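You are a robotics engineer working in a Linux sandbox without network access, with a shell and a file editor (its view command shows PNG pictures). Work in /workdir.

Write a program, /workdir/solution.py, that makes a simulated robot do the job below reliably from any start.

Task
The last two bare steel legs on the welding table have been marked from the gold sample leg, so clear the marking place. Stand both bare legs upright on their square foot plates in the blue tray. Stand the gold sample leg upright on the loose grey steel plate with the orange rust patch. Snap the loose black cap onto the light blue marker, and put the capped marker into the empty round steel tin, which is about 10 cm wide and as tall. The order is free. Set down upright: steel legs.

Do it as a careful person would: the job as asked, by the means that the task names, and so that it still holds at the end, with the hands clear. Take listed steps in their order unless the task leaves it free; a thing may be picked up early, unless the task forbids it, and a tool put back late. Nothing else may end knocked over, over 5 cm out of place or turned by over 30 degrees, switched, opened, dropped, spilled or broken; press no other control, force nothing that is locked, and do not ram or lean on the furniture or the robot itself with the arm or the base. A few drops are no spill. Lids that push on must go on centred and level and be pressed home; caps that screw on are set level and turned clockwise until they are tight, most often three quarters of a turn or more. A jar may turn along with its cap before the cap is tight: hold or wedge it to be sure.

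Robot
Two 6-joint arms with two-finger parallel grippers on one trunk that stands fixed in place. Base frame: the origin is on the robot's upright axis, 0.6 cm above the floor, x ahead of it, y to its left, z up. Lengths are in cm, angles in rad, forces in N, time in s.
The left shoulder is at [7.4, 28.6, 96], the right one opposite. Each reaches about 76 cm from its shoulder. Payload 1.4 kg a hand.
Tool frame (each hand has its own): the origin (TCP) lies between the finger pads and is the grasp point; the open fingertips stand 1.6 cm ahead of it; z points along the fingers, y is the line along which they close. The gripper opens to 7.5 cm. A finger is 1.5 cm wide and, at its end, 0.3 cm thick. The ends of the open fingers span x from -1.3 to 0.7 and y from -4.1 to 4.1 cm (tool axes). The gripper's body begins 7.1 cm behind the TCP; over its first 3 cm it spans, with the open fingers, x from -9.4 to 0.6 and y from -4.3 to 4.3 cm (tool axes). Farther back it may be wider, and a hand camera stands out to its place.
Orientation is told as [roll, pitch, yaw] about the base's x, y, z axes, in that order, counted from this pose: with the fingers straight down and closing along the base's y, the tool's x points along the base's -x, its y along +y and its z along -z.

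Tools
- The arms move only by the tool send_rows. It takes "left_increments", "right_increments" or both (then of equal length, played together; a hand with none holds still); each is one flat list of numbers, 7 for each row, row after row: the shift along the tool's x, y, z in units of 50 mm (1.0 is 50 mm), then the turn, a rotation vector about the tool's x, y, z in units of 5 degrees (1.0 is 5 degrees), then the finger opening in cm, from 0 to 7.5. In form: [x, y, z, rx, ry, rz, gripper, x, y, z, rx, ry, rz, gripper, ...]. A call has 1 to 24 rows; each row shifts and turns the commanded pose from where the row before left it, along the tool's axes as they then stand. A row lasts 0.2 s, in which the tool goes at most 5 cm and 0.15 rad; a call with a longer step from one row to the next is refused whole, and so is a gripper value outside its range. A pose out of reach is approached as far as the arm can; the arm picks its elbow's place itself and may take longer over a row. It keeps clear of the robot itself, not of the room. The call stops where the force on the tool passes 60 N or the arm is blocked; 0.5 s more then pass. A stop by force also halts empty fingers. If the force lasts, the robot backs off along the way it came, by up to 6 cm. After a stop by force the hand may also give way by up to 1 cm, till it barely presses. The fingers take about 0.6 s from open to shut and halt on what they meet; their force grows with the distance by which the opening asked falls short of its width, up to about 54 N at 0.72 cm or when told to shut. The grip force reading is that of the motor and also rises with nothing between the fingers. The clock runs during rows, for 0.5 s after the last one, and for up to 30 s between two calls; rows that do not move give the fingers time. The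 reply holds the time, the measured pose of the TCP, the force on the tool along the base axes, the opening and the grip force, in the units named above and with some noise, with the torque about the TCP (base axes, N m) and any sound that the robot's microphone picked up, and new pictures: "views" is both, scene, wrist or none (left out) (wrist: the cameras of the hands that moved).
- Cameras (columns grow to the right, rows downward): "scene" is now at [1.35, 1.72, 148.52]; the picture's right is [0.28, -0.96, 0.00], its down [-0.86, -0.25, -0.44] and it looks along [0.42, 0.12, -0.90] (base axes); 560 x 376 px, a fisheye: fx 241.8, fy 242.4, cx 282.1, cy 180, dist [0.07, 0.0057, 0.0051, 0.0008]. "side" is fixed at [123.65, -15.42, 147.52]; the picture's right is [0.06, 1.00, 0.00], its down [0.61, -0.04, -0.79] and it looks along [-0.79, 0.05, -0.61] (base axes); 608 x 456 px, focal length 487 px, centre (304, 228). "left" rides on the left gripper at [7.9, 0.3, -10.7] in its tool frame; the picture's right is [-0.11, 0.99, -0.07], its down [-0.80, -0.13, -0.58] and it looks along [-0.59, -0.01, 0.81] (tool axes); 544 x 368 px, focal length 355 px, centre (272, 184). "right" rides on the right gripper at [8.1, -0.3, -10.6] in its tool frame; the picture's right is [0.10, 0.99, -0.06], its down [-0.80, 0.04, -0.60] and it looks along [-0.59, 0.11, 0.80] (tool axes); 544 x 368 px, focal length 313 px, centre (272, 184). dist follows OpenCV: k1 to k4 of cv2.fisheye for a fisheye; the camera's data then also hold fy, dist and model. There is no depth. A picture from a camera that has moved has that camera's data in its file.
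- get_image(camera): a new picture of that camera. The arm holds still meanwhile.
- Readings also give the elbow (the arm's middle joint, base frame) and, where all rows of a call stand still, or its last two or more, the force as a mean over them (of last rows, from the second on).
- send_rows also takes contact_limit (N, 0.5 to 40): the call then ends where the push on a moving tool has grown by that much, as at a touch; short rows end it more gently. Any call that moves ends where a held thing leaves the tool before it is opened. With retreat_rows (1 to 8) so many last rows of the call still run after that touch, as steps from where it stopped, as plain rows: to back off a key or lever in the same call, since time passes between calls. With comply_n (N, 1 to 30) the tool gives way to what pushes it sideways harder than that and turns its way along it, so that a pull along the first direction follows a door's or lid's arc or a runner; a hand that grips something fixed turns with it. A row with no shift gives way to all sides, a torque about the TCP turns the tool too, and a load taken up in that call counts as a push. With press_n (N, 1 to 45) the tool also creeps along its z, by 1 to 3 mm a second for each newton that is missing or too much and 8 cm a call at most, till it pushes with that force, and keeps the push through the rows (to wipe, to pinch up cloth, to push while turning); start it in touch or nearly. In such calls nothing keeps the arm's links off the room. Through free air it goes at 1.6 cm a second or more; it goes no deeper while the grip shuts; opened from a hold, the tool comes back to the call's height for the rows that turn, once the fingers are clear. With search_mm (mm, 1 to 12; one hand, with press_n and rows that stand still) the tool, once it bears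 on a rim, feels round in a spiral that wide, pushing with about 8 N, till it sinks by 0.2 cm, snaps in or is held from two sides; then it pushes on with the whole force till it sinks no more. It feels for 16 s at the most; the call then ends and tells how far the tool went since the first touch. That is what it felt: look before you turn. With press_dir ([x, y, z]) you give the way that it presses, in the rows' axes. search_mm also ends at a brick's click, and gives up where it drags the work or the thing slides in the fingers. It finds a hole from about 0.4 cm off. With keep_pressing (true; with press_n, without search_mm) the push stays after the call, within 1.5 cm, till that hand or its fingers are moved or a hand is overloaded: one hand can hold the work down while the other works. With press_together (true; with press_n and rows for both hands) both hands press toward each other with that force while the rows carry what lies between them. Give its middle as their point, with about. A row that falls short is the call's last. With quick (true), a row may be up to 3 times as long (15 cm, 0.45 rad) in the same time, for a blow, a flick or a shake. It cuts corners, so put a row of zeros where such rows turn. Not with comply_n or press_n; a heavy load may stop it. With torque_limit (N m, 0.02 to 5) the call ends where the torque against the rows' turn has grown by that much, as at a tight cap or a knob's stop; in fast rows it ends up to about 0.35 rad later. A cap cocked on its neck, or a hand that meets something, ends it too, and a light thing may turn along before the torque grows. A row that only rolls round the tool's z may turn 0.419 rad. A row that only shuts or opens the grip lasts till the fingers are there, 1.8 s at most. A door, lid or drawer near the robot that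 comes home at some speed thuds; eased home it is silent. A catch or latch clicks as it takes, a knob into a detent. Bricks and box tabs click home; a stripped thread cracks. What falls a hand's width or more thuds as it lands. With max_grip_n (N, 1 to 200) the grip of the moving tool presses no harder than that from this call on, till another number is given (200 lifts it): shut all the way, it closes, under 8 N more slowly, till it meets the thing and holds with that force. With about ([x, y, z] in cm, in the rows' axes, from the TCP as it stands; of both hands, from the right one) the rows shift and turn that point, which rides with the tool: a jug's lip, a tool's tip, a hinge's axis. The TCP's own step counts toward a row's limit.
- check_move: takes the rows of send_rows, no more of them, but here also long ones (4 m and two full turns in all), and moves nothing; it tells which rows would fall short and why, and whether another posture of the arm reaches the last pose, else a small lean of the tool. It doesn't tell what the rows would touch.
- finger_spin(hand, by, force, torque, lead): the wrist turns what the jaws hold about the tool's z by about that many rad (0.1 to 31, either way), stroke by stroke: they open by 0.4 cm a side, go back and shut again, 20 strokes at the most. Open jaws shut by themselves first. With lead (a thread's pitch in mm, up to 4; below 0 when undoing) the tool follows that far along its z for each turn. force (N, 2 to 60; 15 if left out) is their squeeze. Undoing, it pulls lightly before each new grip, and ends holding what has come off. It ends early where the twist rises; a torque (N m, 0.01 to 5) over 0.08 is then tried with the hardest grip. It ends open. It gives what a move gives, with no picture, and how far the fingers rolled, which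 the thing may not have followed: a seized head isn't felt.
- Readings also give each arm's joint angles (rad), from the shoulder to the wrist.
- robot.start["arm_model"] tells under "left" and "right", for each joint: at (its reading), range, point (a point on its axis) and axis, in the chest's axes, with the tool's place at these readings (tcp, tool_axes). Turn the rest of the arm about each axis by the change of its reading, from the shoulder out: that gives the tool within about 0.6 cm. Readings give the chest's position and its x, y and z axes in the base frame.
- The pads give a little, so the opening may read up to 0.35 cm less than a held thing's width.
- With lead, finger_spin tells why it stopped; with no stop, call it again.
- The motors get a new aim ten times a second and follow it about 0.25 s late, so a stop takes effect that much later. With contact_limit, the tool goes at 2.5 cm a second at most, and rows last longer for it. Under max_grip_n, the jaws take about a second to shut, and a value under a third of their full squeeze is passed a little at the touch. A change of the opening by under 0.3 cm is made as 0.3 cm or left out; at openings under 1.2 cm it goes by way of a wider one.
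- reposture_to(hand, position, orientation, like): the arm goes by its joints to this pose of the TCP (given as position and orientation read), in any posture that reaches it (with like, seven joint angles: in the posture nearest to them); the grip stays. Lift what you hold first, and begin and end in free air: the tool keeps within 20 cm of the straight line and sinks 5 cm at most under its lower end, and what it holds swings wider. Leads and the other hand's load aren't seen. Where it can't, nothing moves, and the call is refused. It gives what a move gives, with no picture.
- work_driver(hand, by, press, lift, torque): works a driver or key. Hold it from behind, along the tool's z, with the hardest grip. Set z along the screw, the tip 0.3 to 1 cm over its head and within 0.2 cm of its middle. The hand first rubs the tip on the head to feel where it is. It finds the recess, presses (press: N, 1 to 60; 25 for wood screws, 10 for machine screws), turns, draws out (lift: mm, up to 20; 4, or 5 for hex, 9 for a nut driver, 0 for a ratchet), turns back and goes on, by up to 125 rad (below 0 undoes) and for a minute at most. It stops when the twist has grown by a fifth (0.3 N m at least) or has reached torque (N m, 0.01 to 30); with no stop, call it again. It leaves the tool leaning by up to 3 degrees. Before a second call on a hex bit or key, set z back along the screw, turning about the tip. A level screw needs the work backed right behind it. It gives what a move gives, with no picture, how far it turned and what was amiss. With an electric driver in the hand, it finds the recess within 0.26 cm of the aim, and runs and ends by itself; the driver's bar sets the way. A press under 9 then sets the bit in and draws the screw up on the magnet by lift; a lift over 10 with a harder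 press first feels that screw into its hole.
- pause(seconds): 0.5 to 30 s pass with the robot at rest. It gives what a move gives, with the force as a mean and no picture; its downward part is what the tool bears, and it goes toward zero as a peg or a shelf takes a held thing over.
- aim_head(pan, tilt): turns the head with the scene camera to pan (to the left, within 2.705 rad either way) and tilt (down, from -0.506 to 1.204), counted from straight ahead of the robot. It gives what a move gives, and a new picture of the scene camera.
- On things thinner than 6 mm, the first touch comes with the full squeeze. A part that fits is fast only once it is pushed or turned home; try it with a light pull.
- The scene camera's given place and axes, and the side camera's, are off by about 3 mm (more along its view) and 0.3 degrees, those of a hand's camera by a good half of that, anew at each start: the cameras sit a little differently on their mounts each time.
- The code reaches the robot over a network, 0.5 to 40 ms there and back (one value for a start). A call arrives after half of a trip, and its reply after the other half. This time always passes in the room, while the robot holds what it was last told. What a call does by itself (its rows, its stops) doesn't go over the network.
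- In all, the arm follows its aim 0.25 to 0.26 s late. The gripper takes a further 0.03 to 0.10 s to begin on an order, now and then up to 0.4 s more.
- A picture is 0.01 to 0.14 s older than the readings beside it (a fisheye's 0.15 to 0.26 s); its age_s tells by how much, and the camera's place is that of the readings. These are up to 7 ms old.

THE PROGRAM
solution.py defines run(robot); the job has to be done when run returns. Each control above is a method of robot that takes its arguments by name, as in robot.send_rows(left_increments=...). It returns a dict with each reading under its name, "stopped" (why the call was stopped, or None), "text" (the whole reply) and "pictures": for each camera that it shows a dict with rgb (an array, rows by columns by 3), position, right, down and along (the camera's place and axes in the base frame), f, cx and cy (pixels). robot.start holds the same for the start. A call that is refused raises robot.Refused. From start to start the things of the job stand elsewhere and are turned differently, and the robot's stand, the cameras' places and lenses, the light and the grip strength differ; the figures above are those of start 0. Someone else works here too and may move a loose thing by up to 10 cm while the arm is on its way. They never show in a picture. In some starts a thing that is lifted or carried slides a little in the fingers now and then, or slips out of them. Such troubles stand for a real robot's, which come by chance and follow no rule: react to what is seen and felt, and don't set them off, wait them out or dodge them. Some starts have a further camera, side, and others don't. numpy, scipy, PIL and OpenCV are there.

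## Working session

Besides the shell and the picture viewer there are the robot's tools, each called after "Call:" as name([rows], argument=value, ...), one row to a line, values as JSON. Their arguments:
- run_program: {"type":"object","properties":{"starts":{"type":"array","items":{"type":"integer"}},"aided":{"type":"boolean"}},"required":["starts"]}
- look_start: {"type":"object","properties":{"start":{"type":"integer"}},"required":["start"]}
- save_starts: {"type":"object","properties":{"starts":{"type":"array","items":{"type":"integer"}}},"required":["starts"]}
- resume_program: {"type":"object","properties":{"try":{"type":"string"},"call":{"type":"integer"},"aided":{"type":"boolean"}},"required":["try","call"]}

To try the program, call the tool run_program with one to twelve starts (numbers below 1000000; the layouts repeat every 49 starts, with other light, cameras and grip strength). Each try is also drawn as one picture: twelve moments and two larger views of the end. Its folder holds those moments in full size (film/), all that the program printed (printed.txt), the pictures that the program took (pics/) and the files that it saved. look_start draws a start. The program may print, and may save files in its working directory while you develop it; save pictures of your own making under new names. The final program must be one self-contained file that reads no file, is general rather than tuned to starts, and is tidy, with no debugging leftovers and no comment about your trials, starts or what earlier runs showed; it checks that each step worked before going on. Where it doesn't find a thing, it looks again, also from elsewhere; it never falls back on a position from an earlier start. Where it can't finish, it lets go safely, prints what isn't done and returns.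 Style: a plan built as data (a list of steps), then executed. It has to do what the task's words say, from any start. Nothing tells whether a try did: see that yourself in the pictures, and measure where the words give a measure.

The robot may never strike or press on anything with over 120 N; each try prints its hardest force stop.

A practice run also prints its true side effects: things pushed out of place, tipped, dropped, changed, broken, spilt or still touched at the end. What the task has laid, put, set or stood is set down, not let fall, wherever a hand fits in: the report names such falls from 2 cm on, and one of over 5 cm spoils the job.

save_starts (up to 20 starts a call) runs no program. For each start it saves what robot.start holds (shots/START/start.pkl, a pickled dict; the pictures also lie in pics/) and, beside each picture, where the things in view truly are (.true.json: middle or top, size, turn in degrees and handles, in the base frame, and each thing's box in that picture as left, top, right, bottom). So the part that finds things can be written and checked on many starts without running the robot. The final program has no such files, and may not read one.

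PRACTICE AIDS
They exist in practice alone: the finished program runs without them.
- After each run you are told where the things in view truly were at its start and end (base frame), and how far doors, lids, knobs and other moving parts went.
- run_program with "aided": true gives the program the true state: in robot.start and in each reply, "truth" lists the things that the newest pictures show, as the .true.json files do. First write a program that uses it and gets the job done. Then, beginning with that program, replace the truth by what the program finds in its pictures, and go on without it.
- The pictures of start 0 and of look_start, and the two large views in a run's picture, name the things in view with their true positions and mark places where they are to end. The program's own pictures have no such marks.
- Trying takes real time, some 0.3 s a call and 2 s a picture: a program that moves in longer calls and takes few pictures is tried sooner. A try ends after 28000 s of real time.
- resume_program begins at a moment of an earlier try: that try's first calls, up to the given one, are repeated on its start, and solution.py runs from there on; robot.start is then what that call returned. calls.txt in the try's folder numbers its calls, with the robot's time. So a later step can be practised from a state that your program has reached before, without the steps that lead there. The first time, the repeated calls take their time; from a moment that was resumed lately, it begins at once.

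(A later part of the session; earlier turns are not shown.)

```bash
cd /workdir && cat src/25_things* src/40_arm*
```

```text
# ---------------------------------------------------------------- the things of the job
# An upright thing's origin is the middle of its underside. A leg's post stands on its
# (-x, -y) corner. Marker and cap have theirs mid-axis, with x toward the tip or the mouth.

def pieces(*chains, length=1.6):
    """The polylines cut into pieces (n, 2, 3) of about this length."""
    found = []
    for chain in chains:
        for a, b in zip(chain, chain[1:]):
            points = np.linspace(a, b, max(1, round(norm(np.subtract(b, a)) / length)) + 1)
            found += zip(points, points[1:])
    return np.array(found)


def rectangle(x, y, z, corner):
    return [[(sign * x, corner - y, z), (sign * x, y - corner, z)] for sign in (-1, 1)] + \
           [[(corner - x, sign * y, z), (x - corner, sign * y, z)] for sign in (-1, 1)]


def unhidden(edges, solids, eye):
    middles = edges.mean(1)
    return edges[~np.any([solid.hides(middles, eye) for solid in solids], 0)]


POST = np.array([-4.0, -4.0, 0.0])
LEG_HEIGHT = 17.8
LEG_SOLIDS = [block((-4.8, -4.8, 0), (-3.2, -3.2, LEG_HEIGHT)), block((-4.8, -4.8, 0), (4.8, -3.2, 1.8)),
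              block((-4.8, -4.8, 0), (-3.2, 4.8, 1.8)), block((-4.8, -4.8, 0), (4.2, 4.2, 0.2))]
LEG_HALF_EDGES = pieces(
    [(-3.2, -4.8, 17.8), (-3.2, -4.8, 1.8), (4.8, -4.8, 1.8), (4.8, -3.2, 1.8), (-3.2, -3.2, 1.8)],
    [(-4.8, -4.8, 17.8), (-3.2, -4.8, 17.8), (-3.2, -3.2, 17.8)],
    [(-4.8, -4.8, 0.1), (4.8, -4.8, 0.1), (4.8, -4.8, 1.8)],
    [(-3.2, -3.2, 0.2), (4.8, -3.2, 0.2), (4.8, -3.2, 1.8)], [(4.2, -3.2, 0.1), (4.2, 4.2, 0.1)])
LEG_EDGES = np.vstack([LEG_HALF_EDGES, LEG_HALF_EDGES[..., [1, 0, 2]], pieces(
    [(-4.8, -4.8, 0), (-4.8, -4.8, 17.8)], [(-3.2, -3.2, 1.8), (-3.2, -3.2, 17.8)])])
TRAY_FLOOR = 0.3
TRAY_SOLIDS = [block((-15, -12, 0), (15, -11.7, 4)), block((-15, 11.7, 0), (15, 12, 4)),
               block((-15, -12, 0), (-14.7, 12, 4)), block((14.7, -12, 0), (15, 12, 4)),
               block((-15, -12, 0), (15, 12, TRAY_FLOOR))]
TRAY_EDGES = pieces(*rectangle(14.95, 11.95, 4, 1.5), *rectangle(15, 12, 0, 1.5), length=3)
PLATE_TOP = 0.5
PLATE_SOLIDS = [block((-7.5, -5.5, 0), (7.5, 5.5, PLATE_TOP))]
PLATE_EDGES = pieces(*rectangle(7.5, 5.5, PLATE_TOP, 0.2), length=2)
TIN_RADIUS, TIN_HEIGHT, TIN_FLOOR = 5.0, 10.0, 0.7
TIN_SOLIDS = [block((-5, -5, 0), (5, 5, TIN_HEIGHT), TIN_RADIUS, 0.4), block((-5, -5, 0), (5, 5, TIN_FLOOR), TIN_RADIUS)]
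MARKER_HALF, MARKER_RADIUS, SHOULDER = 6.3, 0.65, 3.2
CAP_HALF, CAP_RADIUS = 2.3, 0.75


def tin_outline(eye):
    facing = np.arctan2(eye[1], eye[0])
    limb = np.arccos(min(1, TIN_RADIUS / max(norm(eye[:2]), 0.1)))

    def arc(half_angle, count, z):
        angles = facing + np.linspace(-half_angle, half_angle, count + 1)
        return np.c_[TIN_RADIUS * np.cos(angles), TIN_RADIUS * np.sin(angles), 0 * angles + z]

    chains = [arc(np.pi, 22, TIN_HEIGHT)]
    if limb > 0.5:
        chains += [arc(limb, 9, 0), *zip(arc(limb, 1, 0), arc(limb, 1, TIN_HEIGHT))]
    return pieces(*chains)


def turned_outline(profile, eye, ends):
    """Silhouette of a profile of (x, radius) round the x axis, run so that its inside
    lies on one hand throughout; ends tells which of the two ends to draw."""
    toward = unit(eye * (0, 1, 1))
    beside = np.cross(toward, (1, 0, 0))
    chains = [[(x, 0, 0) + radius * beside for x, radius in profile],
              [(x, 0, 0) - radius * beside for x, radius in profile[::-1]]]
    for sign in ends:
        x, radius = profile[0 if sign < 0 else -1]
        bulge = -toward if sign * (eye[0] - x) > 0 else toward
        chains.append([(x, 0, 0) + radius * (np.cos(a) * sign * beside + np.sin(a) * bulge)
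                       for a in np.linspace(0.5, np.pi - 0.5, 4)])
    return pieces(*chains, length=0.8)


BARREL = [(-MARKER_HALF, 0.55), (-6.0, MARKER_RADIUS), (SHOULDER, MARKER_RADIUS)]
NOSE = [(SHOULDER + 0.2, 0.5), (4.6, 0.5), (5.7, 0.2), (MARKER_HALF, 0.12)]
CAP_PROFILE = np.array([(-CAP_HALF, 0.6), (-1.2, CAP_RADIUS), (CAP_HALF, CAP_RADIUS)])
SEATED = SHOULDER + CAP_HALF
CAPPED_END = SEATED + CAP_HALF


def ring(x, y, z, count=12):
    angles = np.arange(count) * 2 * np.pi / count
    return np.c_[x * np.cos(angles), y * np.sin(angles), np.full(count, z)]


def rod(start, end, radius):
    return [block((start, -radius, -radius), (end, radius, radius))]


@dataclass(frozen=True, eq=False)
class Grip:
    """How a thing is handled: tool poses in its frame with the cost of each, and balls that cover it."""
    grasps: np.ndarray
    costs: np.ndarray
    opening: float
    balls: np.ndarray
    weight: float = 0.0
    balance: tuple = (0, 0, 0)


def leg_grip():
    """By the post: square to a face, or at full stretch also askew or with the fingertips."""
    plain = grid(range(4), np.arange(-0.3, 1.55, 0.15), (13.8, 15.6), [0], [0])
    stretched = grid(range(4), (1.35, 1.5), [15.6], (0, -0.2, 0.2, -0.55, 0.55), [0.6])
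    face, tilt, height, skew, short = np.vstack([plain, stretched]).T
    grasps = hand_pose(POST + np.outer(height, UP), face * np.pi / 2 + skew, tilt) @ frame(np.outer(-short, UP))
    balls = np.vstack([grid(span(4, 2), span(4, 2), [1], [1]), beads((-4, -4, 3, 1.1), (-4, -4, 16.8, 1.1), 8)])
    return Grip(grasps, 0.7 * abs(tilt - 0.3) + 0.6 * (height > 14) + 6 * short + 12 * abs(skew),
                7.0, balls, 7.5, (-2.4, -2.4, 4.5))


ROUGH = 2.0  # the least cost of a grasp that leaves the thing's pose in doubt


def fingertip_drop(tilt):
    """How far the fingertips reach below the TCP."""
    return 1.55 * np.cos(tilt) + 0.75 * abs(np.sin(tilt))


def rod_grip(start, end, radius, places, headings=(0, np.pi)):
    """From both sides at one of these places, with the fingertips on the table; in a tight spot askew or leaning."""
    plain = grid(places, headings, np.arange(-0.2, 0.75, 0.15), [0], [0], [0])
    rough = grid(places, headings, (-0.1, 0.25, 0.6), span(0.5, 0.5), span(0.17, 0.17), [ROUGH])
    x, heading, tilt, skew, lean, extra = np.vstack([plain, rough]).T
    behind = (fingertip_drop(tilt) - radius) / np.cos(tilt)
    grasps = hand_pose(np.outer(x, (1, 0, 0)), heading + skew, tilt, lean) @ frame(np.outer(-behind, UP))
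    balls = beads((start + radius, 0, 0, radius), (end - radius, 0, 0, radius), round(end - start))
    return Grip(grasps, abs(tilt - 0.5) + extra + abs(skew) + 5 * abs(lean), 4.0, balls)


@dataclass(frozen=True, eq=False)
class Cue:
    """The tint weighs brightness, redness and blueness so that the marked points score
    about 1 more than this part of the plain ones."""
    tint: tuple
    marked: np.ndarray
    plain: np.ndarray
    part: float = 0.6


@dataclass(frozen=True, eq=False)
class Kind:
    """Shape and looks; the plain points of the first cue lie on the table."""
    outline: object
    solids: list
    cues: tuple
    core: float
    rest: float = 0.0
    period: float = 2 * np.pi
    grip: Grip = None
    floor: float = 0.0


ON_FOOT, ON_POST = grid((-1.5, 0.8, 3), (-1.5, 0.8, 3), [0.2]), POST + grid([0], [0], range(3, 18, 2))
ON_BARREL, ON_PLATE = grid(np.linspace(-5.5, 2.5, 9), [0], [0]), grid((-6.3, -5, 5, 6.3), (-4.4, 4.4), [PLATE_TOP])
BARE_LEG = Kind(lambda eye: unhidden(LEG_EDGES, LEG_SOLIDS[:3], eye), LEG_SOLIDS,
                (Cue((-1.5, -9, 2), ON_FOOT, ring(8, 8, 0)), Cue((0, 7, -3), ON_POST, ON_FOOT)), 4, grip=leg_grip())
GOLD_LEG = replace(BARE_LEG, cues=(Cue((0, -2, -5), ON_FOOT, ring(8, 8, 0)),
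                                   Cue((0, -2, -5), ON_POST, ring(4, 4, 11) + POST)))
TRAY = Kind(lambda eye: unhidden(TRAY_EDGES, TRAY_SOLIDS, eye), TRAY_SOLIDS,
            (Cue((0, -4, 4), grid(span(12, 6), (-9, -3, 3, 9), [2]), ring(22, 19, 2)),), 11, period=np.pi, floor=TRAY_FLOOR)
PLATE = Kind(lambda eye: PLATE_EDGES, PLATE_SOLIDS,
             (Cue((0, -15, 0), ON_PLATE, ring(11, 9, 0)), Cue((0, 3, -0.3), ring(1.5, 1, PLATE_TOP, 6), ON_PLATE)),
             5, period=np.pi, floor=PLATE_TOP)
TIN = Kind(tin_outline, TIN_SOLIDS,
           (Cue((-1.1, 0, 0), np.vstack([ring(3.8, 3.8, z, 8) for z in (1, 9.5)]), ring(9, 9, 5)),), 5, period=0.1)
MARKER = Kind(lambda eye: np.vstack([turned_outline(BARREL, eye, (-1, 1)), turned_outline(NOSE, eye, ())]),
              rod(-MARKER_HALF, MARKER_HALF, MARKER_RADIUS),
              (Cue((0.6, -4.5, 4.5), ON_BARREL, ring(7, 2.4, 0) - (1.5, 0, 0), 0.85),
               Cue((-1, 0, 0), grid((3.8, 4.2, 4.6), [0], [0]), ON_BARREL)), 1, MARKER_RADIUS,
              grip=rod_grip(-MARKER_HALF, MARKER_HALF, MARKER_RADIUS, [-1]))
CAPPED_MARKER = replace(
    MARKER, solids=rod(-MARKER_HALF, CAPPED_END, CAP_RADIUS), rest=0.72,
    grip=rod_grip(-MARKER_HALF, CAPPED_END, 0.72, (SEATED + 0.6, -4.9), (np.pi, 0)),
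    outline=lambda eye: np.vstack([turned_outline(BARREL, eye, (-1, 1)),
                                   turned_outline(CAP_PROFILE[::-1] * (-1, 1) + (SEATED, 0), eye, (1,))]))
CAP = Kind(lambda eye: turned_outline(CAP_PROFILE, eye, (-1, 1)), rod(-CAP_HALF, CAP_HALF, CAP_RADIUS),
           (Cue((-1, 0, 0), grid(span(1.8, 0.6), [0], [0]), ring(4, 2.4, 0)),
            Cue((-2, 0, 0), grid(span(1.8, 0.6), [0], [0]), ring(3.6, 2, 0, 24), 0.97)), 0.7, CAP_RADIUS, np.pi,
           rod_grip(-CAP_HALF, CAP_HALF, CAP_RADIUS, [-0.6]))


# ---------------------------------------------------------------- the arms

STIFFNESS = np.array([8000.0, 8000, 8000, 1000, 1000, 1000])  # N cm per rad
FRICTION = np.array([5, 14, 9, 8, 8, 7]) / 1000  # rad by which a joint trails its command
JOINT_ERROR = (0.025, 0.035, 0.045, 0.055, 0.055, 0.05)
DRIFT = (0.15, 0.15, 0.15, 0.007, 0.007, 0.007)
OPEN = 7.5


class Setback(Exception):
    """Something didn't go as it should; the step is begun anew."""


class Link:
    """The robot, with its latest readings and the sounds heard so far."""

    def __init__(self, robot):
        self.robot, self.reading, self.sounds = robot, dict(robot.start), ""

    def call(self, name, **arguments):
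        try:
            reply = getattr(self.robot, name)(**arguments)
        except self.robot.Refused as refusal:
            raise Setback(f"{name} was refused: {refusal}") from None
        self.reading.update(reply)
        self.sounds += str(reply.get("heard") or "")
        return reply


class Arm:
    """One arm. Its poses are true ones: the readings corrected by what the cameras have shown.
    The soft joints are commanded ahead of the goal by their friction and by the force to put out."""

    def __init__(self, link, estimate, side):
        self.link, self.estimate, self.side = link, estimate, side
        self.kinematics = Kinematics(link.reading, side)
        self.command = read_pose(link.reading, side)
        self.camera = inv(self.command) @ told_pose(link.reading["pictures"][side])
        self.goal = self.seen_from = self.angles
        self.opening, self.held = OPEN, None
        self.lift, self.lift_point, self.trim = 0.0, np.zeros(3), np.zeros(6)
        self.offsets, self.shift, self.drift = map(estimate.add, (JOINT_ERROR, [0.2] * 3, DRIFT))
        middle = hand_pose(self.kinematics.base + (44, 0, -16), 0, 0.3)
        angles = self.kinematics.angles(middle)
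        estimate.impose(lambda state: (self.pose_at(angles, state) - middle)[..., :3, 3], 0.5)

    @property
    def angles(self):
        return self.kinematics.angles(read_pose(self.link.reading, self.side))

    @property
    def gap(self):
        return self.link.reading[self.side + "_finger_gap"]

    @property
    def pose(self):
        return self.pose_at(self.angles, self.estimate.mean)

    @property
    def aim(self):
        return self.pose_at(self.goal, self.estimate.mean)

    @property
    def error(self):
        return (self.pose - self.aim)[:3, 3]

    @property
    def softness(self):
        """How far the tool sinks under a newton."""
        return self.aim[2, 3] - self.pose_at(self.goal - self.give(self.goal), self.estimate.mean)[2, 3]

    def pose_at(self, angles, state):
        pose = self.kinematics.pose(angles + state[..., self.offsets])
        return shifted(pose, state[..., self.shift]) @ nudge(state[..., self.drift])

    def angles_for(self, poses):
        state = self.estimate.mean
        poses = shifted(poses @ inv(nudge(state[self.drift])), -state[self.shift])
        return self.kinematics.angles(poses) - state[self.offsets]

    def balls(self):
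        return np.vstack([link_balls(self.kinematics, self.angles), carried(self.pose, hand_balls(self.gap))])

    def age(self):
        """Part of the readings' error changes with the posture."""
        self.estimate.fade(self.drift, DRIFT, 0.98 * np.exp(-norm(self.angles - self.seen_from)))
        self.seen_from = self.angles

    def give(self, angles):
        """How far each joint yields to a newton that hangs on the lift point."""
        return self.kinematics.torques(angles + self.estimate.mean[self.offsets], self.lift_point, UP) / STIFFNESS

    def friction(self, angles):
        return 0.85 * FRICTION + 0.07 * abs(self.lift * self.give(angles))

    def send(self, angles, lifts=None):
        angles = np.array(angles)
        lifts = self.lift if lifts is None else lifts[:, None]
        stations = [self.command, *self.kinematics.pose(angles + self.trim + lifts * self.give(angles))]
        poses = np.vstack([straight(a, b, 4.4) for a, b in zip(stations, stations[1:])])
        for chunk in np.array_split(poses, (len(poses) + 23) // 24):
            steps = inv([self.command, *chunk[:-1]]) @ chunk
            rows = np.c_[steps[:, :3, 3] / 5, turn_vector(steps[:, :3, :3]) / np.radians(5),
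                         np.full(len(steps), self.opening)]
            reply = self.link.call("send_rows", **{self.side + "_increments": rows.ravel().tolist()})
            self.command = chunk[-1]
            if reply["stopped"]:
                self.halt()
                raise Setback(f"the {self.side} arm was stopped: {reply['stopped']}")

    def halt(self):
        """Make the pose that the arm has got to its commanded one."""
        reading = self.link.reading
        self.command, self.goal = read_pose(reading, self.side), self.angles
        self.lift = max(self.lift, 0) * (self.gap > 0.6)
        self.link.call("reposture_to", hand=self.side, position=reading[self.side + "_position"],
                       orientation=reading[self.side + "_orientation"])

    def follow(self, poses, lift=None):
        """Go through the poses, while the upward force put out changes evenly to lift."""
        commands, lead, previous = [], 0, self.angles
        for angles in self.angles_for(np.array(poses)):
            lead = np.clip(lead + (angles - previous) / 0.003, -1, 1)
            commands.append(angles + lead * self.friction(angles))
            previous = angles
        lift = self.lift if lift is None else lift
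        lifts = np.r_[np.linspace(self.lift, lift, len(commands) + 1)[1:], [lift] * 3]
        self.trim *= np.exp(-(norm(previous - self.goal) / 0.6) ** 2)
        self.goal, self.lift = previous, lift
        self.send(commands + [commands[-1]] * 2 + [self.goal], lifts)

    def move(self, pose, step=1.5, lift=None):
        self.follow(straight(self.aim, pose, step), lift)

    def settle(self, tolerance=0.1, trimming=(0.2, 0.7, 0.7, 0.7, 0.7)):
        """Jog the joints that are left short of the goal, and trim their commands by what they miss."""
        for part in trimming:
            distance, angle = apart(self.pose, self.aim)
            if max(distance, 12 * angle) < tolerance:
                break
            miss = self.goal - self.angles
            self.trim = np.clip(self.trim + part * miss, -0.025, 0.025)
            jog = self.goal + self.friction(self.goal) * np.clip(miss / 0.0015, -1, 1)
            self.send([jog, jog, self.goal])

    def weigh(self):
        """Match the force put out to the load, by how far the tool hangs below its aim."""
        for _ in range(3):
            self.settle(0.4, (0, 0))
            if abs(self.error[2]) < 0.3:
                break
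            self.follow([self.aim] * 2, np.clip(self.lift - 0.8 * self.error[2] / self.softness, 2, 14))

    def fingers(self, opening):
        self.opening = opening
        self.send([self.goal] * 5)

    def touch(self, distance, doubt=2.0):
        """Go down by about this distance till something holds the tool up, and rest there; False if nothing does.
        What the tool stays behind is taken off the force put out, so that it keeps its slant."""
        weight, level = self.lift, self.aim[2, 3] - distance
        bearing = 1.3 + 0.25 * weight * self.softness
        while self.aim[2, 3] > level - doubt:
            self.move(shifted(self.aim, -np.clip(self.aim[2, 3] - level, 0.55 * bearing, 3) * UP), 0.6)
            lag = self.error[2]
            self.goal, self.lift = self.angles_for(shifted(self.aim, lag * UP)), self.lift - lag / self.softness
            if (weight - self.lift) * self.softness > bearing and lag > 0.35 * bearing:
                self.send([self.goal], np.array([max(self.lift, 0)]))
                self.lift = max(self.lift, 0)
                return True
        self.lift = weight
        return False
```

```bash
cd /workdir && cat src/60_plan* src/80_job*
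```

```text
# ---------------------------------------------------------------- choosing grasps and places

LIFT = 3.0
CAP_ON_MARKER = flat(SEATED, 0, 0, np.pi)
LANE_ENDS = grid((-MARKER_HALF - 3, MARKER_HALF + 5), [0], [0])
FOOT_CORNERS = grid((-4.8, 4.8), (-4.8, 4.8), [0])


def backed(poses, distance=7.0):
    """The tool drawn back and up from a grasp."""
    return shifted(poses, distance * unit(UP - poses[..., :3, 2]))


@dataclass
class Goals:
    """Poses that a thing may be given, with their costs; it comes down to them from the hover height."""
    poses: np.ndarray
    costs: np.ndarray
    hover: float = LIFT
    opening: float = None

    def __post_init__(self):
        usable = np.isfinite(self.costs)
        self.poses, self.costs = self.poses[usable], self.costs[usable]


def capping_way(twist):
    """The cap's poses in the frame of the lying marker: over and at the start, slid onto the nose, and
    swung up, turning by twist on the way, until the marker stands. Its butt is kept pressed on the table."""
    start, slid = (flat(x, 0, CAP_RADIUS - MARKER_RADIUS, np.pi) for x in (MARKER_HALF + CAP_HALF + 1.2, SEATED - 0.8))
    heel = np.array([-MARKER_HALF - 1.3, 0, -MARKER_RADIUS])
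    swing = [frame(heel - (0.6 * np.sin(part * np.pi / 2), 0, 1.1 * min(5 * part, 1)),
                   turn(twist * part ** 2 * UP) @ turn((0, -part * np.pi / 2, 0))) @ frame(-heel) @ slid
             for part in np.linspace(0, 1, 25)]
    return np.array([shifted(start, 4 * UP), start, *swing])


CAPPING_WAYS = np.array([capping_way(twist) for twist in span(1.6, 0.4)])


def foot_gaps(first, second):
    """The gap between the feet of two legs, for each pair of their poses."""
    def one_way(a, b):
        corners = apply(inv(a)[:, None] @ b, FOOT_CORNERS)[..., :2]
        return np.maximum(corners.min(-2), -corners.max(-2)).max(-1) - 4.8
    return np.maximum(one_way(first, second), one_way(second, first).T)


class Planner:
    """Weighs the ways to take and to leave things. Cost tables run over arm, grasp and pose."""

    def __init__(self, scene):
        self.scene, self.arms = scene, list(scene.arms.values())
        self.ground = None

    def note_ground(self):
        """Between the places where the things have been seen to stand, there is table."""
        self.ground = ConvexHull([thing.place[:2] for thing in self.scene.resting()])

    def inland(self, points):
        """How far within the known ground the outermost of each set of points lies."""
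        return -(points[..., :2] @ self.ground.equations[:, :2].T + self.ground.equations[:, 2]).max((-1, -2))

    def on_table(self, thing, step=4.0):
        places = grid(*(np.arange(low, high, step) for low, high in zip(self.ground.min_bound, self.ground.max_bound)))
        poses = flat(*places.T[..., None], self.scene.table + thing.kind.rest, np.arange(0, 6.2, 0.3)).reshape(-1, 4, 4)
        poses = poses[self.inland(carried(poses, thing.kind.grip.balls)) > -thing.kind.core - 1]
        room = clearance(carried(poses, thing.kind.grip.balls), self.scene.solids(but=[thing]))
        return Goals(poses, pinch(room, 1.5, 4.5) + 0.03 * norm(poses[:, :3, 3] - thing.place, axis=1))

    def on_support(self, leg, support, poses, costs, hover):
        poses = support.pose @ poses
        room = clearance(carried(poses, leg.kind.grip.balls), self.scene.solids(but=[leg, support]))
        return Goals(poses, costs + pinch(room, 0.6, 3), hover, 5.0)

    def on_plate(self, leg, plate):
        x, y, yaw = grid(span(3, 1.5), span(1.2, 1.2), np.arange(24) * np.pi / 12).T
        poses = flat(x, y, PLATE_TOP, yaw)
        overhang = (abs(apply(poses, FOOT_CORNERS)[..., :2]) - (7.5, 5.5)).max((1, 2))
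        return self.on_support(leg, plate, poses, 5 * (overhang + 0.7) + 0.5 * abs(x), LIFT)

    def in_tray(self, leg, tray):
        x, y, yaw = grid((-7.5, -6, -3, 0, 3, 6, 7.5), (-5.4, -3, 0, 3, 5.4), np.arange(24) * np.pi / 12).T
        poses = flat(x, y, TRAY_FLOOR, yaw)
        margin = ((13.5, 10.5) - abs(apply(poses, FOOT_CORNERS)[..., :2])).min((1, 2))
        return self.on_support(leg, tray, poses, 1.5 * pinch(margin, 0.2, 2.4), 6.0)

    def sharing_tray(self, leg, tray, next_leg):
        """Places in the tray, each dearer by the best place that it leaves for the next leg."""
        goals, later = self.in_tray(leg, tray), self.in_tray(next_leg, tray)
        leaving = self.leaving(next_leg, later)
        taking = self.taking(next_leg)
        costs = (leaving + np.minimum(taking, next_leg.kind.grip.costs + 4)[..., None]).min((0, 1))
        left = (costs + pinch(foot_gaps(goals.poses, later.poses), 0.9, 3)).min(1)
        return replace(goals, costs=goals.costs + np.minimum(left, 30) - min(left.min(), 30))

    def in_tin(self, tin):
        """The capped marker standing aslant on the tin's floor, on either end."""
        yaw, slope, flipped = grid(np.arange(0, 6.2, 0.26), (1.05, 1.2, 1.35), (0, 1)).T
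        from_end = flat(np.where(flipped, CAPPED_END, MARKER_HALF), 0, 0, np.pi * flipped)
        foot = frame((-2.2, 0, TIN_FLOOR + 0.8), turn(np.outer(-slope, (0, 1, 0))))
        return Goals(tin.pose @ flat(0, 0, 0, yaw) @ foot @ from_end, 4 * (slope - 1.05), TIN_HEIGHT + 1, 3.0)

    def strain(self, arm, thing, grasps, goals):
        """The cost, by grasp and goal, of having the hand there and of coming and going."""
        tools = (goals.poses @ grasps[:, None]).reshape(-1, 4, 4)
        ways = np.stack([tools, backed(tools), shifted(tools, goals.hover * UP)], 1)
        space = self.scene.space(arm, goals.opening or thing.kind.grip.opening, but=[thing])
        return space.strain(ways).reshape(len(grasps), -1) + goals.costs

    def leaving(self, thing, goals, grasps=None):
        grasps = thing.kind.grip.grasps if grasps is None else grasps
        return np.array([self.strain(arm, thing, grasps, goals) for arm in self.arms])

    def taking(self, thing):
        if thing.holder:
            costs = np.full((len(self.arms), len(thing.kind.grip.grasps)), np.inf)
            costs[self.arms.index(thing.holder), thing.grasp] = 0
            return costs
        return self.leaving(thing, Goals(thing.pose[None], np.zeros(1)))[..., 0] + thing.kind.grip.costs

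    def capping(self, cap, marker, lanes, usable):
        """The cost, by arm, usable grasp, way and pose of the lying marker, of putting the cap on."""
        costs = np.full(usable.shape + (len(CAPPING_WAYS), len(lanes)), np.inf)
        stations = (lanes[:, None] @ CAPPING_WAYS[:, None, [-1, 0, 1, 2, 8, 14, 20]]).reshape(-1, 7, 4, 4)
        for arm, grasp in np.argwhere(usable & (cap.kind.grip.costs < ROUGH)):
            space = self.scene.space(self.arms[arm], 2 * CAP_RADIUS, but=[cap, marker])
            reach = norm(stations[:, 0, :2, 3] - space.kinematics.base[:2], axis=1)
            costs[arm, grasp].flat = space.strain(stations @ cap.kind.grip.grasps[grasp]) + 0.03 * reach
        pushed = carried(lanes @ frame((-2.5, 0, 0)), marker.kind.grip.balls)
        return (costs + pinch(clearance(pushed, self.scene.solids(but=[cap, marker])), 0.5, 2.5)
                + pinch(self.inland(apply(lanes, LANE_ENDS)), -4, 0))

    def after_capping(self, cap, tin):
        """The cost, by arm and grasp on the cap, of going on into the tin, if need be with a new grasp."""
        return np.minimum(self.leaving(cap, self.in_tin(tin), CAP_ON_MARKER @ cap.kind.grip.grasps).min(-1), 5)

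    def lanes(self, marker, cap, tin):
        """Where the marker may lie for capping; where it lies now comes first."""
        spots = self.on_table(marker, 3.0)
        poses = np.vstack([[marker.pose], spots.poses])
        rest = np.minimum(self.taking(cap), cap.kind.grip.costs + 7) + self.after_capping(cap, tin)
        costs = (self.capping(cap, marker, poses, rest < 10).min(2) + rest[..., None]).min((0, 1))
        return costs[0], Goals(spots.poses, spots.costs + costs[1:])

    def choose(self, thing, finish):
        """Arm and grasp for taking the thing, given what it costs to finish with each. Where it is
        better set down and taken anew on the way, the places for that come third."""
        taking = self.taking(thing)
        costs, stop = taking + finish, None
        least = taking.min() + (finish + thing.kind.grip.costs).min() + 2.5
        if costs.min() > least:
            spots = self.on_table(thing, 6.0)
            between = self.leaving(thing, replace(spots, costs=0 * spots.costs))
            onward = (between + (finish + thing.kind.grip.costs)[..., None]).min((0, 1)) + spots.costs + 2.5
            relayed = taking + (between + onward).min(-1, initial=np.inf)
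            if relayed.min() < costs.min():
                costs, stop = relayed, replace(spots, costs=onward)
        arm, grasp = cheapest(costs, f"way to handle the {thing.name}")
        return self.arms[arm], grasp, stop


def cheapest(costs, what):
    if not np.isfinite(costs).any():
        raise Setback(f"there is no {what}")
    return np.unravel_index(costs.argmin(), costs.shape)


# ---------------------------------------------------------------- the job

THINGS = {"blue tray": TRAY, "marker": MARKER, "gold leg": GOLD_LEG, "first bare leg": BARE_LEG,
          "second bare leg": BARE_LEG, "tin": TIN, "cap": CAP, "rusty plate": PLATE}
PRESS_FORCES = range(4, 53, 4)
TRIES, ROUNDS = 5, 4


class Job(Worker):
    def __init__(self, robot):
        super().__init__(robot, THINGS)
        self.tray, self.marker, self.gold, *self.bare, self.tin, self.cap, self.plate = self.scene.things.values()

    def surveyed(self):
        return self.planner.ground is not None

    def within(self, leg, support):
        """Whether the leg is thought to stand on the support."""
        if not (leg.known and support.known) or leg.holder:
            return False
        corners = apply(inv(support.pose) @ leg.pose, FOOT_CORNERS)
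        return bool((abs(corners[:, :2]) < ((15.8, 12.8) if support is self.tray else (9.2, 7.2))).all())

    def stands_on(self, leg, support):
        """Whether a close look shows the leg upright on the support."""
        if self.within(leg, support):
            self.locate(support)
            self.locate(leg)
        return self.within(leg, support)

    def stand(self, leg, support):
        def goals():
            if support is self.plate:
                return self.planner.on_plate(leg, support)
            other, = (other for other in self.bare if other is not leg)
            if not other.known or self.within(other, support):
                return self.planner.in_tray(leg, support)
            return self.planner.sharing_tray(leg, support, other)

        self.bring(leg, goals, support)

    def capped(self):
        return self.marker.kind is CAPPED_MARKER

    def cap_marker(self):
        """Slide the cap onto the nose of the lying marker, stand the marker up by it, and press."""
        marker, cap, planner = self.marker, self.cap, self.planner
        self.locate(cap)
        self.locate(marker)
        as_it_lies, lanes = planner.lanes(marker, cap, self.tin)
        if as_it_lies > lanes.costs.min(initial=99) + 2.5:
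            self.bring(marker, lambda: lanes)
            self.locate(marker)

        def capping():
            return planner.capping(cap, marker, marker.pose[None], np.ones((2, len(cap.kind.grip.grasps)), bool))[..., 0]

        arm = self.fetch(cap, lambda: capping().min(-1) + planner.after_capping(cap, self.tin))
        way = CAPPING_WAYS[cheapest(capping()[self.arms.index(arm), cap.grasp], "way to put the cap on")] @ inv(cap.local)
        way = self.scoop(arm, way)
        if not self.press(arm):
            arm.follow(shifted(way[:2:-1], UP))
            arm.move(shifted(way[1], UP), 0.7)
            arm.move(way[0])
            raise Setback("the cap didn't snap on")
        cap.lose()
        marker.kind = CAPPED_MARKER
        marker.held_by(arm, cap.grasp)
        arm.move(shifted(arm.aim, 2 * UP), 0.7)

    def scoop(self, arm, way):
        """Go this way, given from the marker, at the height where the fingertips feel the table; tells the poses."""
        self.go(arm, self.marker.pose @ way[0])
        self.recheck(arm, self.marker, (arm.side, "scene"), must_see=False)
        arm.move(shifted(self.marker.pose @ way[1], 0.8 * UP), 0.7)
        arm.settle()
        if not arm.touch(0.8):
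            arm.move(self.marker.pose @ way[0])
            raise Setback("the table wasn't felt")
        way = self.marker.pose @ way
        way = shifted(way, (arm.pose[2, 3] + 0.15 - way[1, 2, 3]) * UP)
        arm.move(way[1])
        arm.settle(0.07, (0.2, 0.5, 0.5))
        arm.move(way[2], 0.25)
        arm.follow(way[3:])
        return way

    def press(self, arm):
        """Press the cap down on the standing marker; whether it snapped on or bore the hardest push."""
        arm.lift_point = self.cap.local[:3, 3]
        upright, self.link.sounds = shifted(arm.aim, arm.error[2] * UP), ""
        astray, standing = np.zeros(3), True
        for force in PRESS_FORCES:
            arm.follow([shifted(upright, min(astray[2], 0) * UP)] * 2, -force)
            astray = (arm.pose - upright)[:3, 3]
            standing = norm(astray[:2]) < 2.5 and astray[2] > -1.5 - 0.04 * force
            if "snap" in self.link.sounds or not standing:
                break
        arm.follow([blend(arm.aim, upright, part) for part in np.linspace(0, 1, 10)], 0.0)
        return standing or "snap" in self.link.sounds

    def in_tin(self):
        """Whether the capped marker, being nowhere else, shows in the tin."""
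        if not self.capped() or self.marker.known:
            return False
        self.locate(self.tin)
        shunned = []
        for _ in range(3):
            view = self.scene.view(self.look_at(self.tin.place, shunned).side)
            self.scene.check(view)
            if view.light_blue_in(self.scene.relative(view, self.tin, self.scene.estimate.mean)) > 1.1:
                return True
            shunned.append(view.told_pose[:3, 3])
        return False

    def stow_marker(self):
        if not self.capped():
            raise Setback("the marker has no cap on")
        self.bring(self.marker, lambda: self.planner.in_tin(self.tin), self.tin)
        self.marker.lose()


@dataclass
class Step:
    name: str
    do: object
    done: object
    arguments: tuple = ()


def plan(job):
    first, second = job.bare
    return [Step("stand the first bare leg in the tray", job.stand, job.stands_on, (first, job.tray)),
            Step("stand the second bare leg in the tray", job.stand, job.stands_on, (second, job.tray)),
            Step("snap the cap onto the marker", job.cap_marker, job.capped),
            Step("put the capped marker into the tin", job.stow_marker, job.in_tin),
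            Step("stand the gold leg on the rusty plate", job.stand, job.stands_on, (job.gold, job.plate))]


def work_at(job, step):
    """Try a step till it is seen to be done; tells how many tries that took, or None."""
    for tries in range(TRIES + 1):
        try:
            job.recover()
            if step.done(*step.arguments):
                return tries
            if tries < TRIES:
                step.do(*step.arguments)
        except Setback as setback:
            print(f"{step.name}: {setback}")
    return None


def run(robot):
    """Go through the plan till one whole round finds nothing left to do."""
    job = Job(robot)
    steps = plan(job)
    tries = [None] * len(steps)
    if work_at(job, Step("find the things", job.survey, job.surveyed)):
        for _ in range(ROUNDS):
            tries = [work_at(job, step) for step in steps]
            if set(tries) == {0}:
                break
    job.withdraw()
    undone = [step.name for step, count in zip(steps, tries) if count is None]
    print("Not done: " + "; ".join(undone) if undone else "All steps are done.")
```

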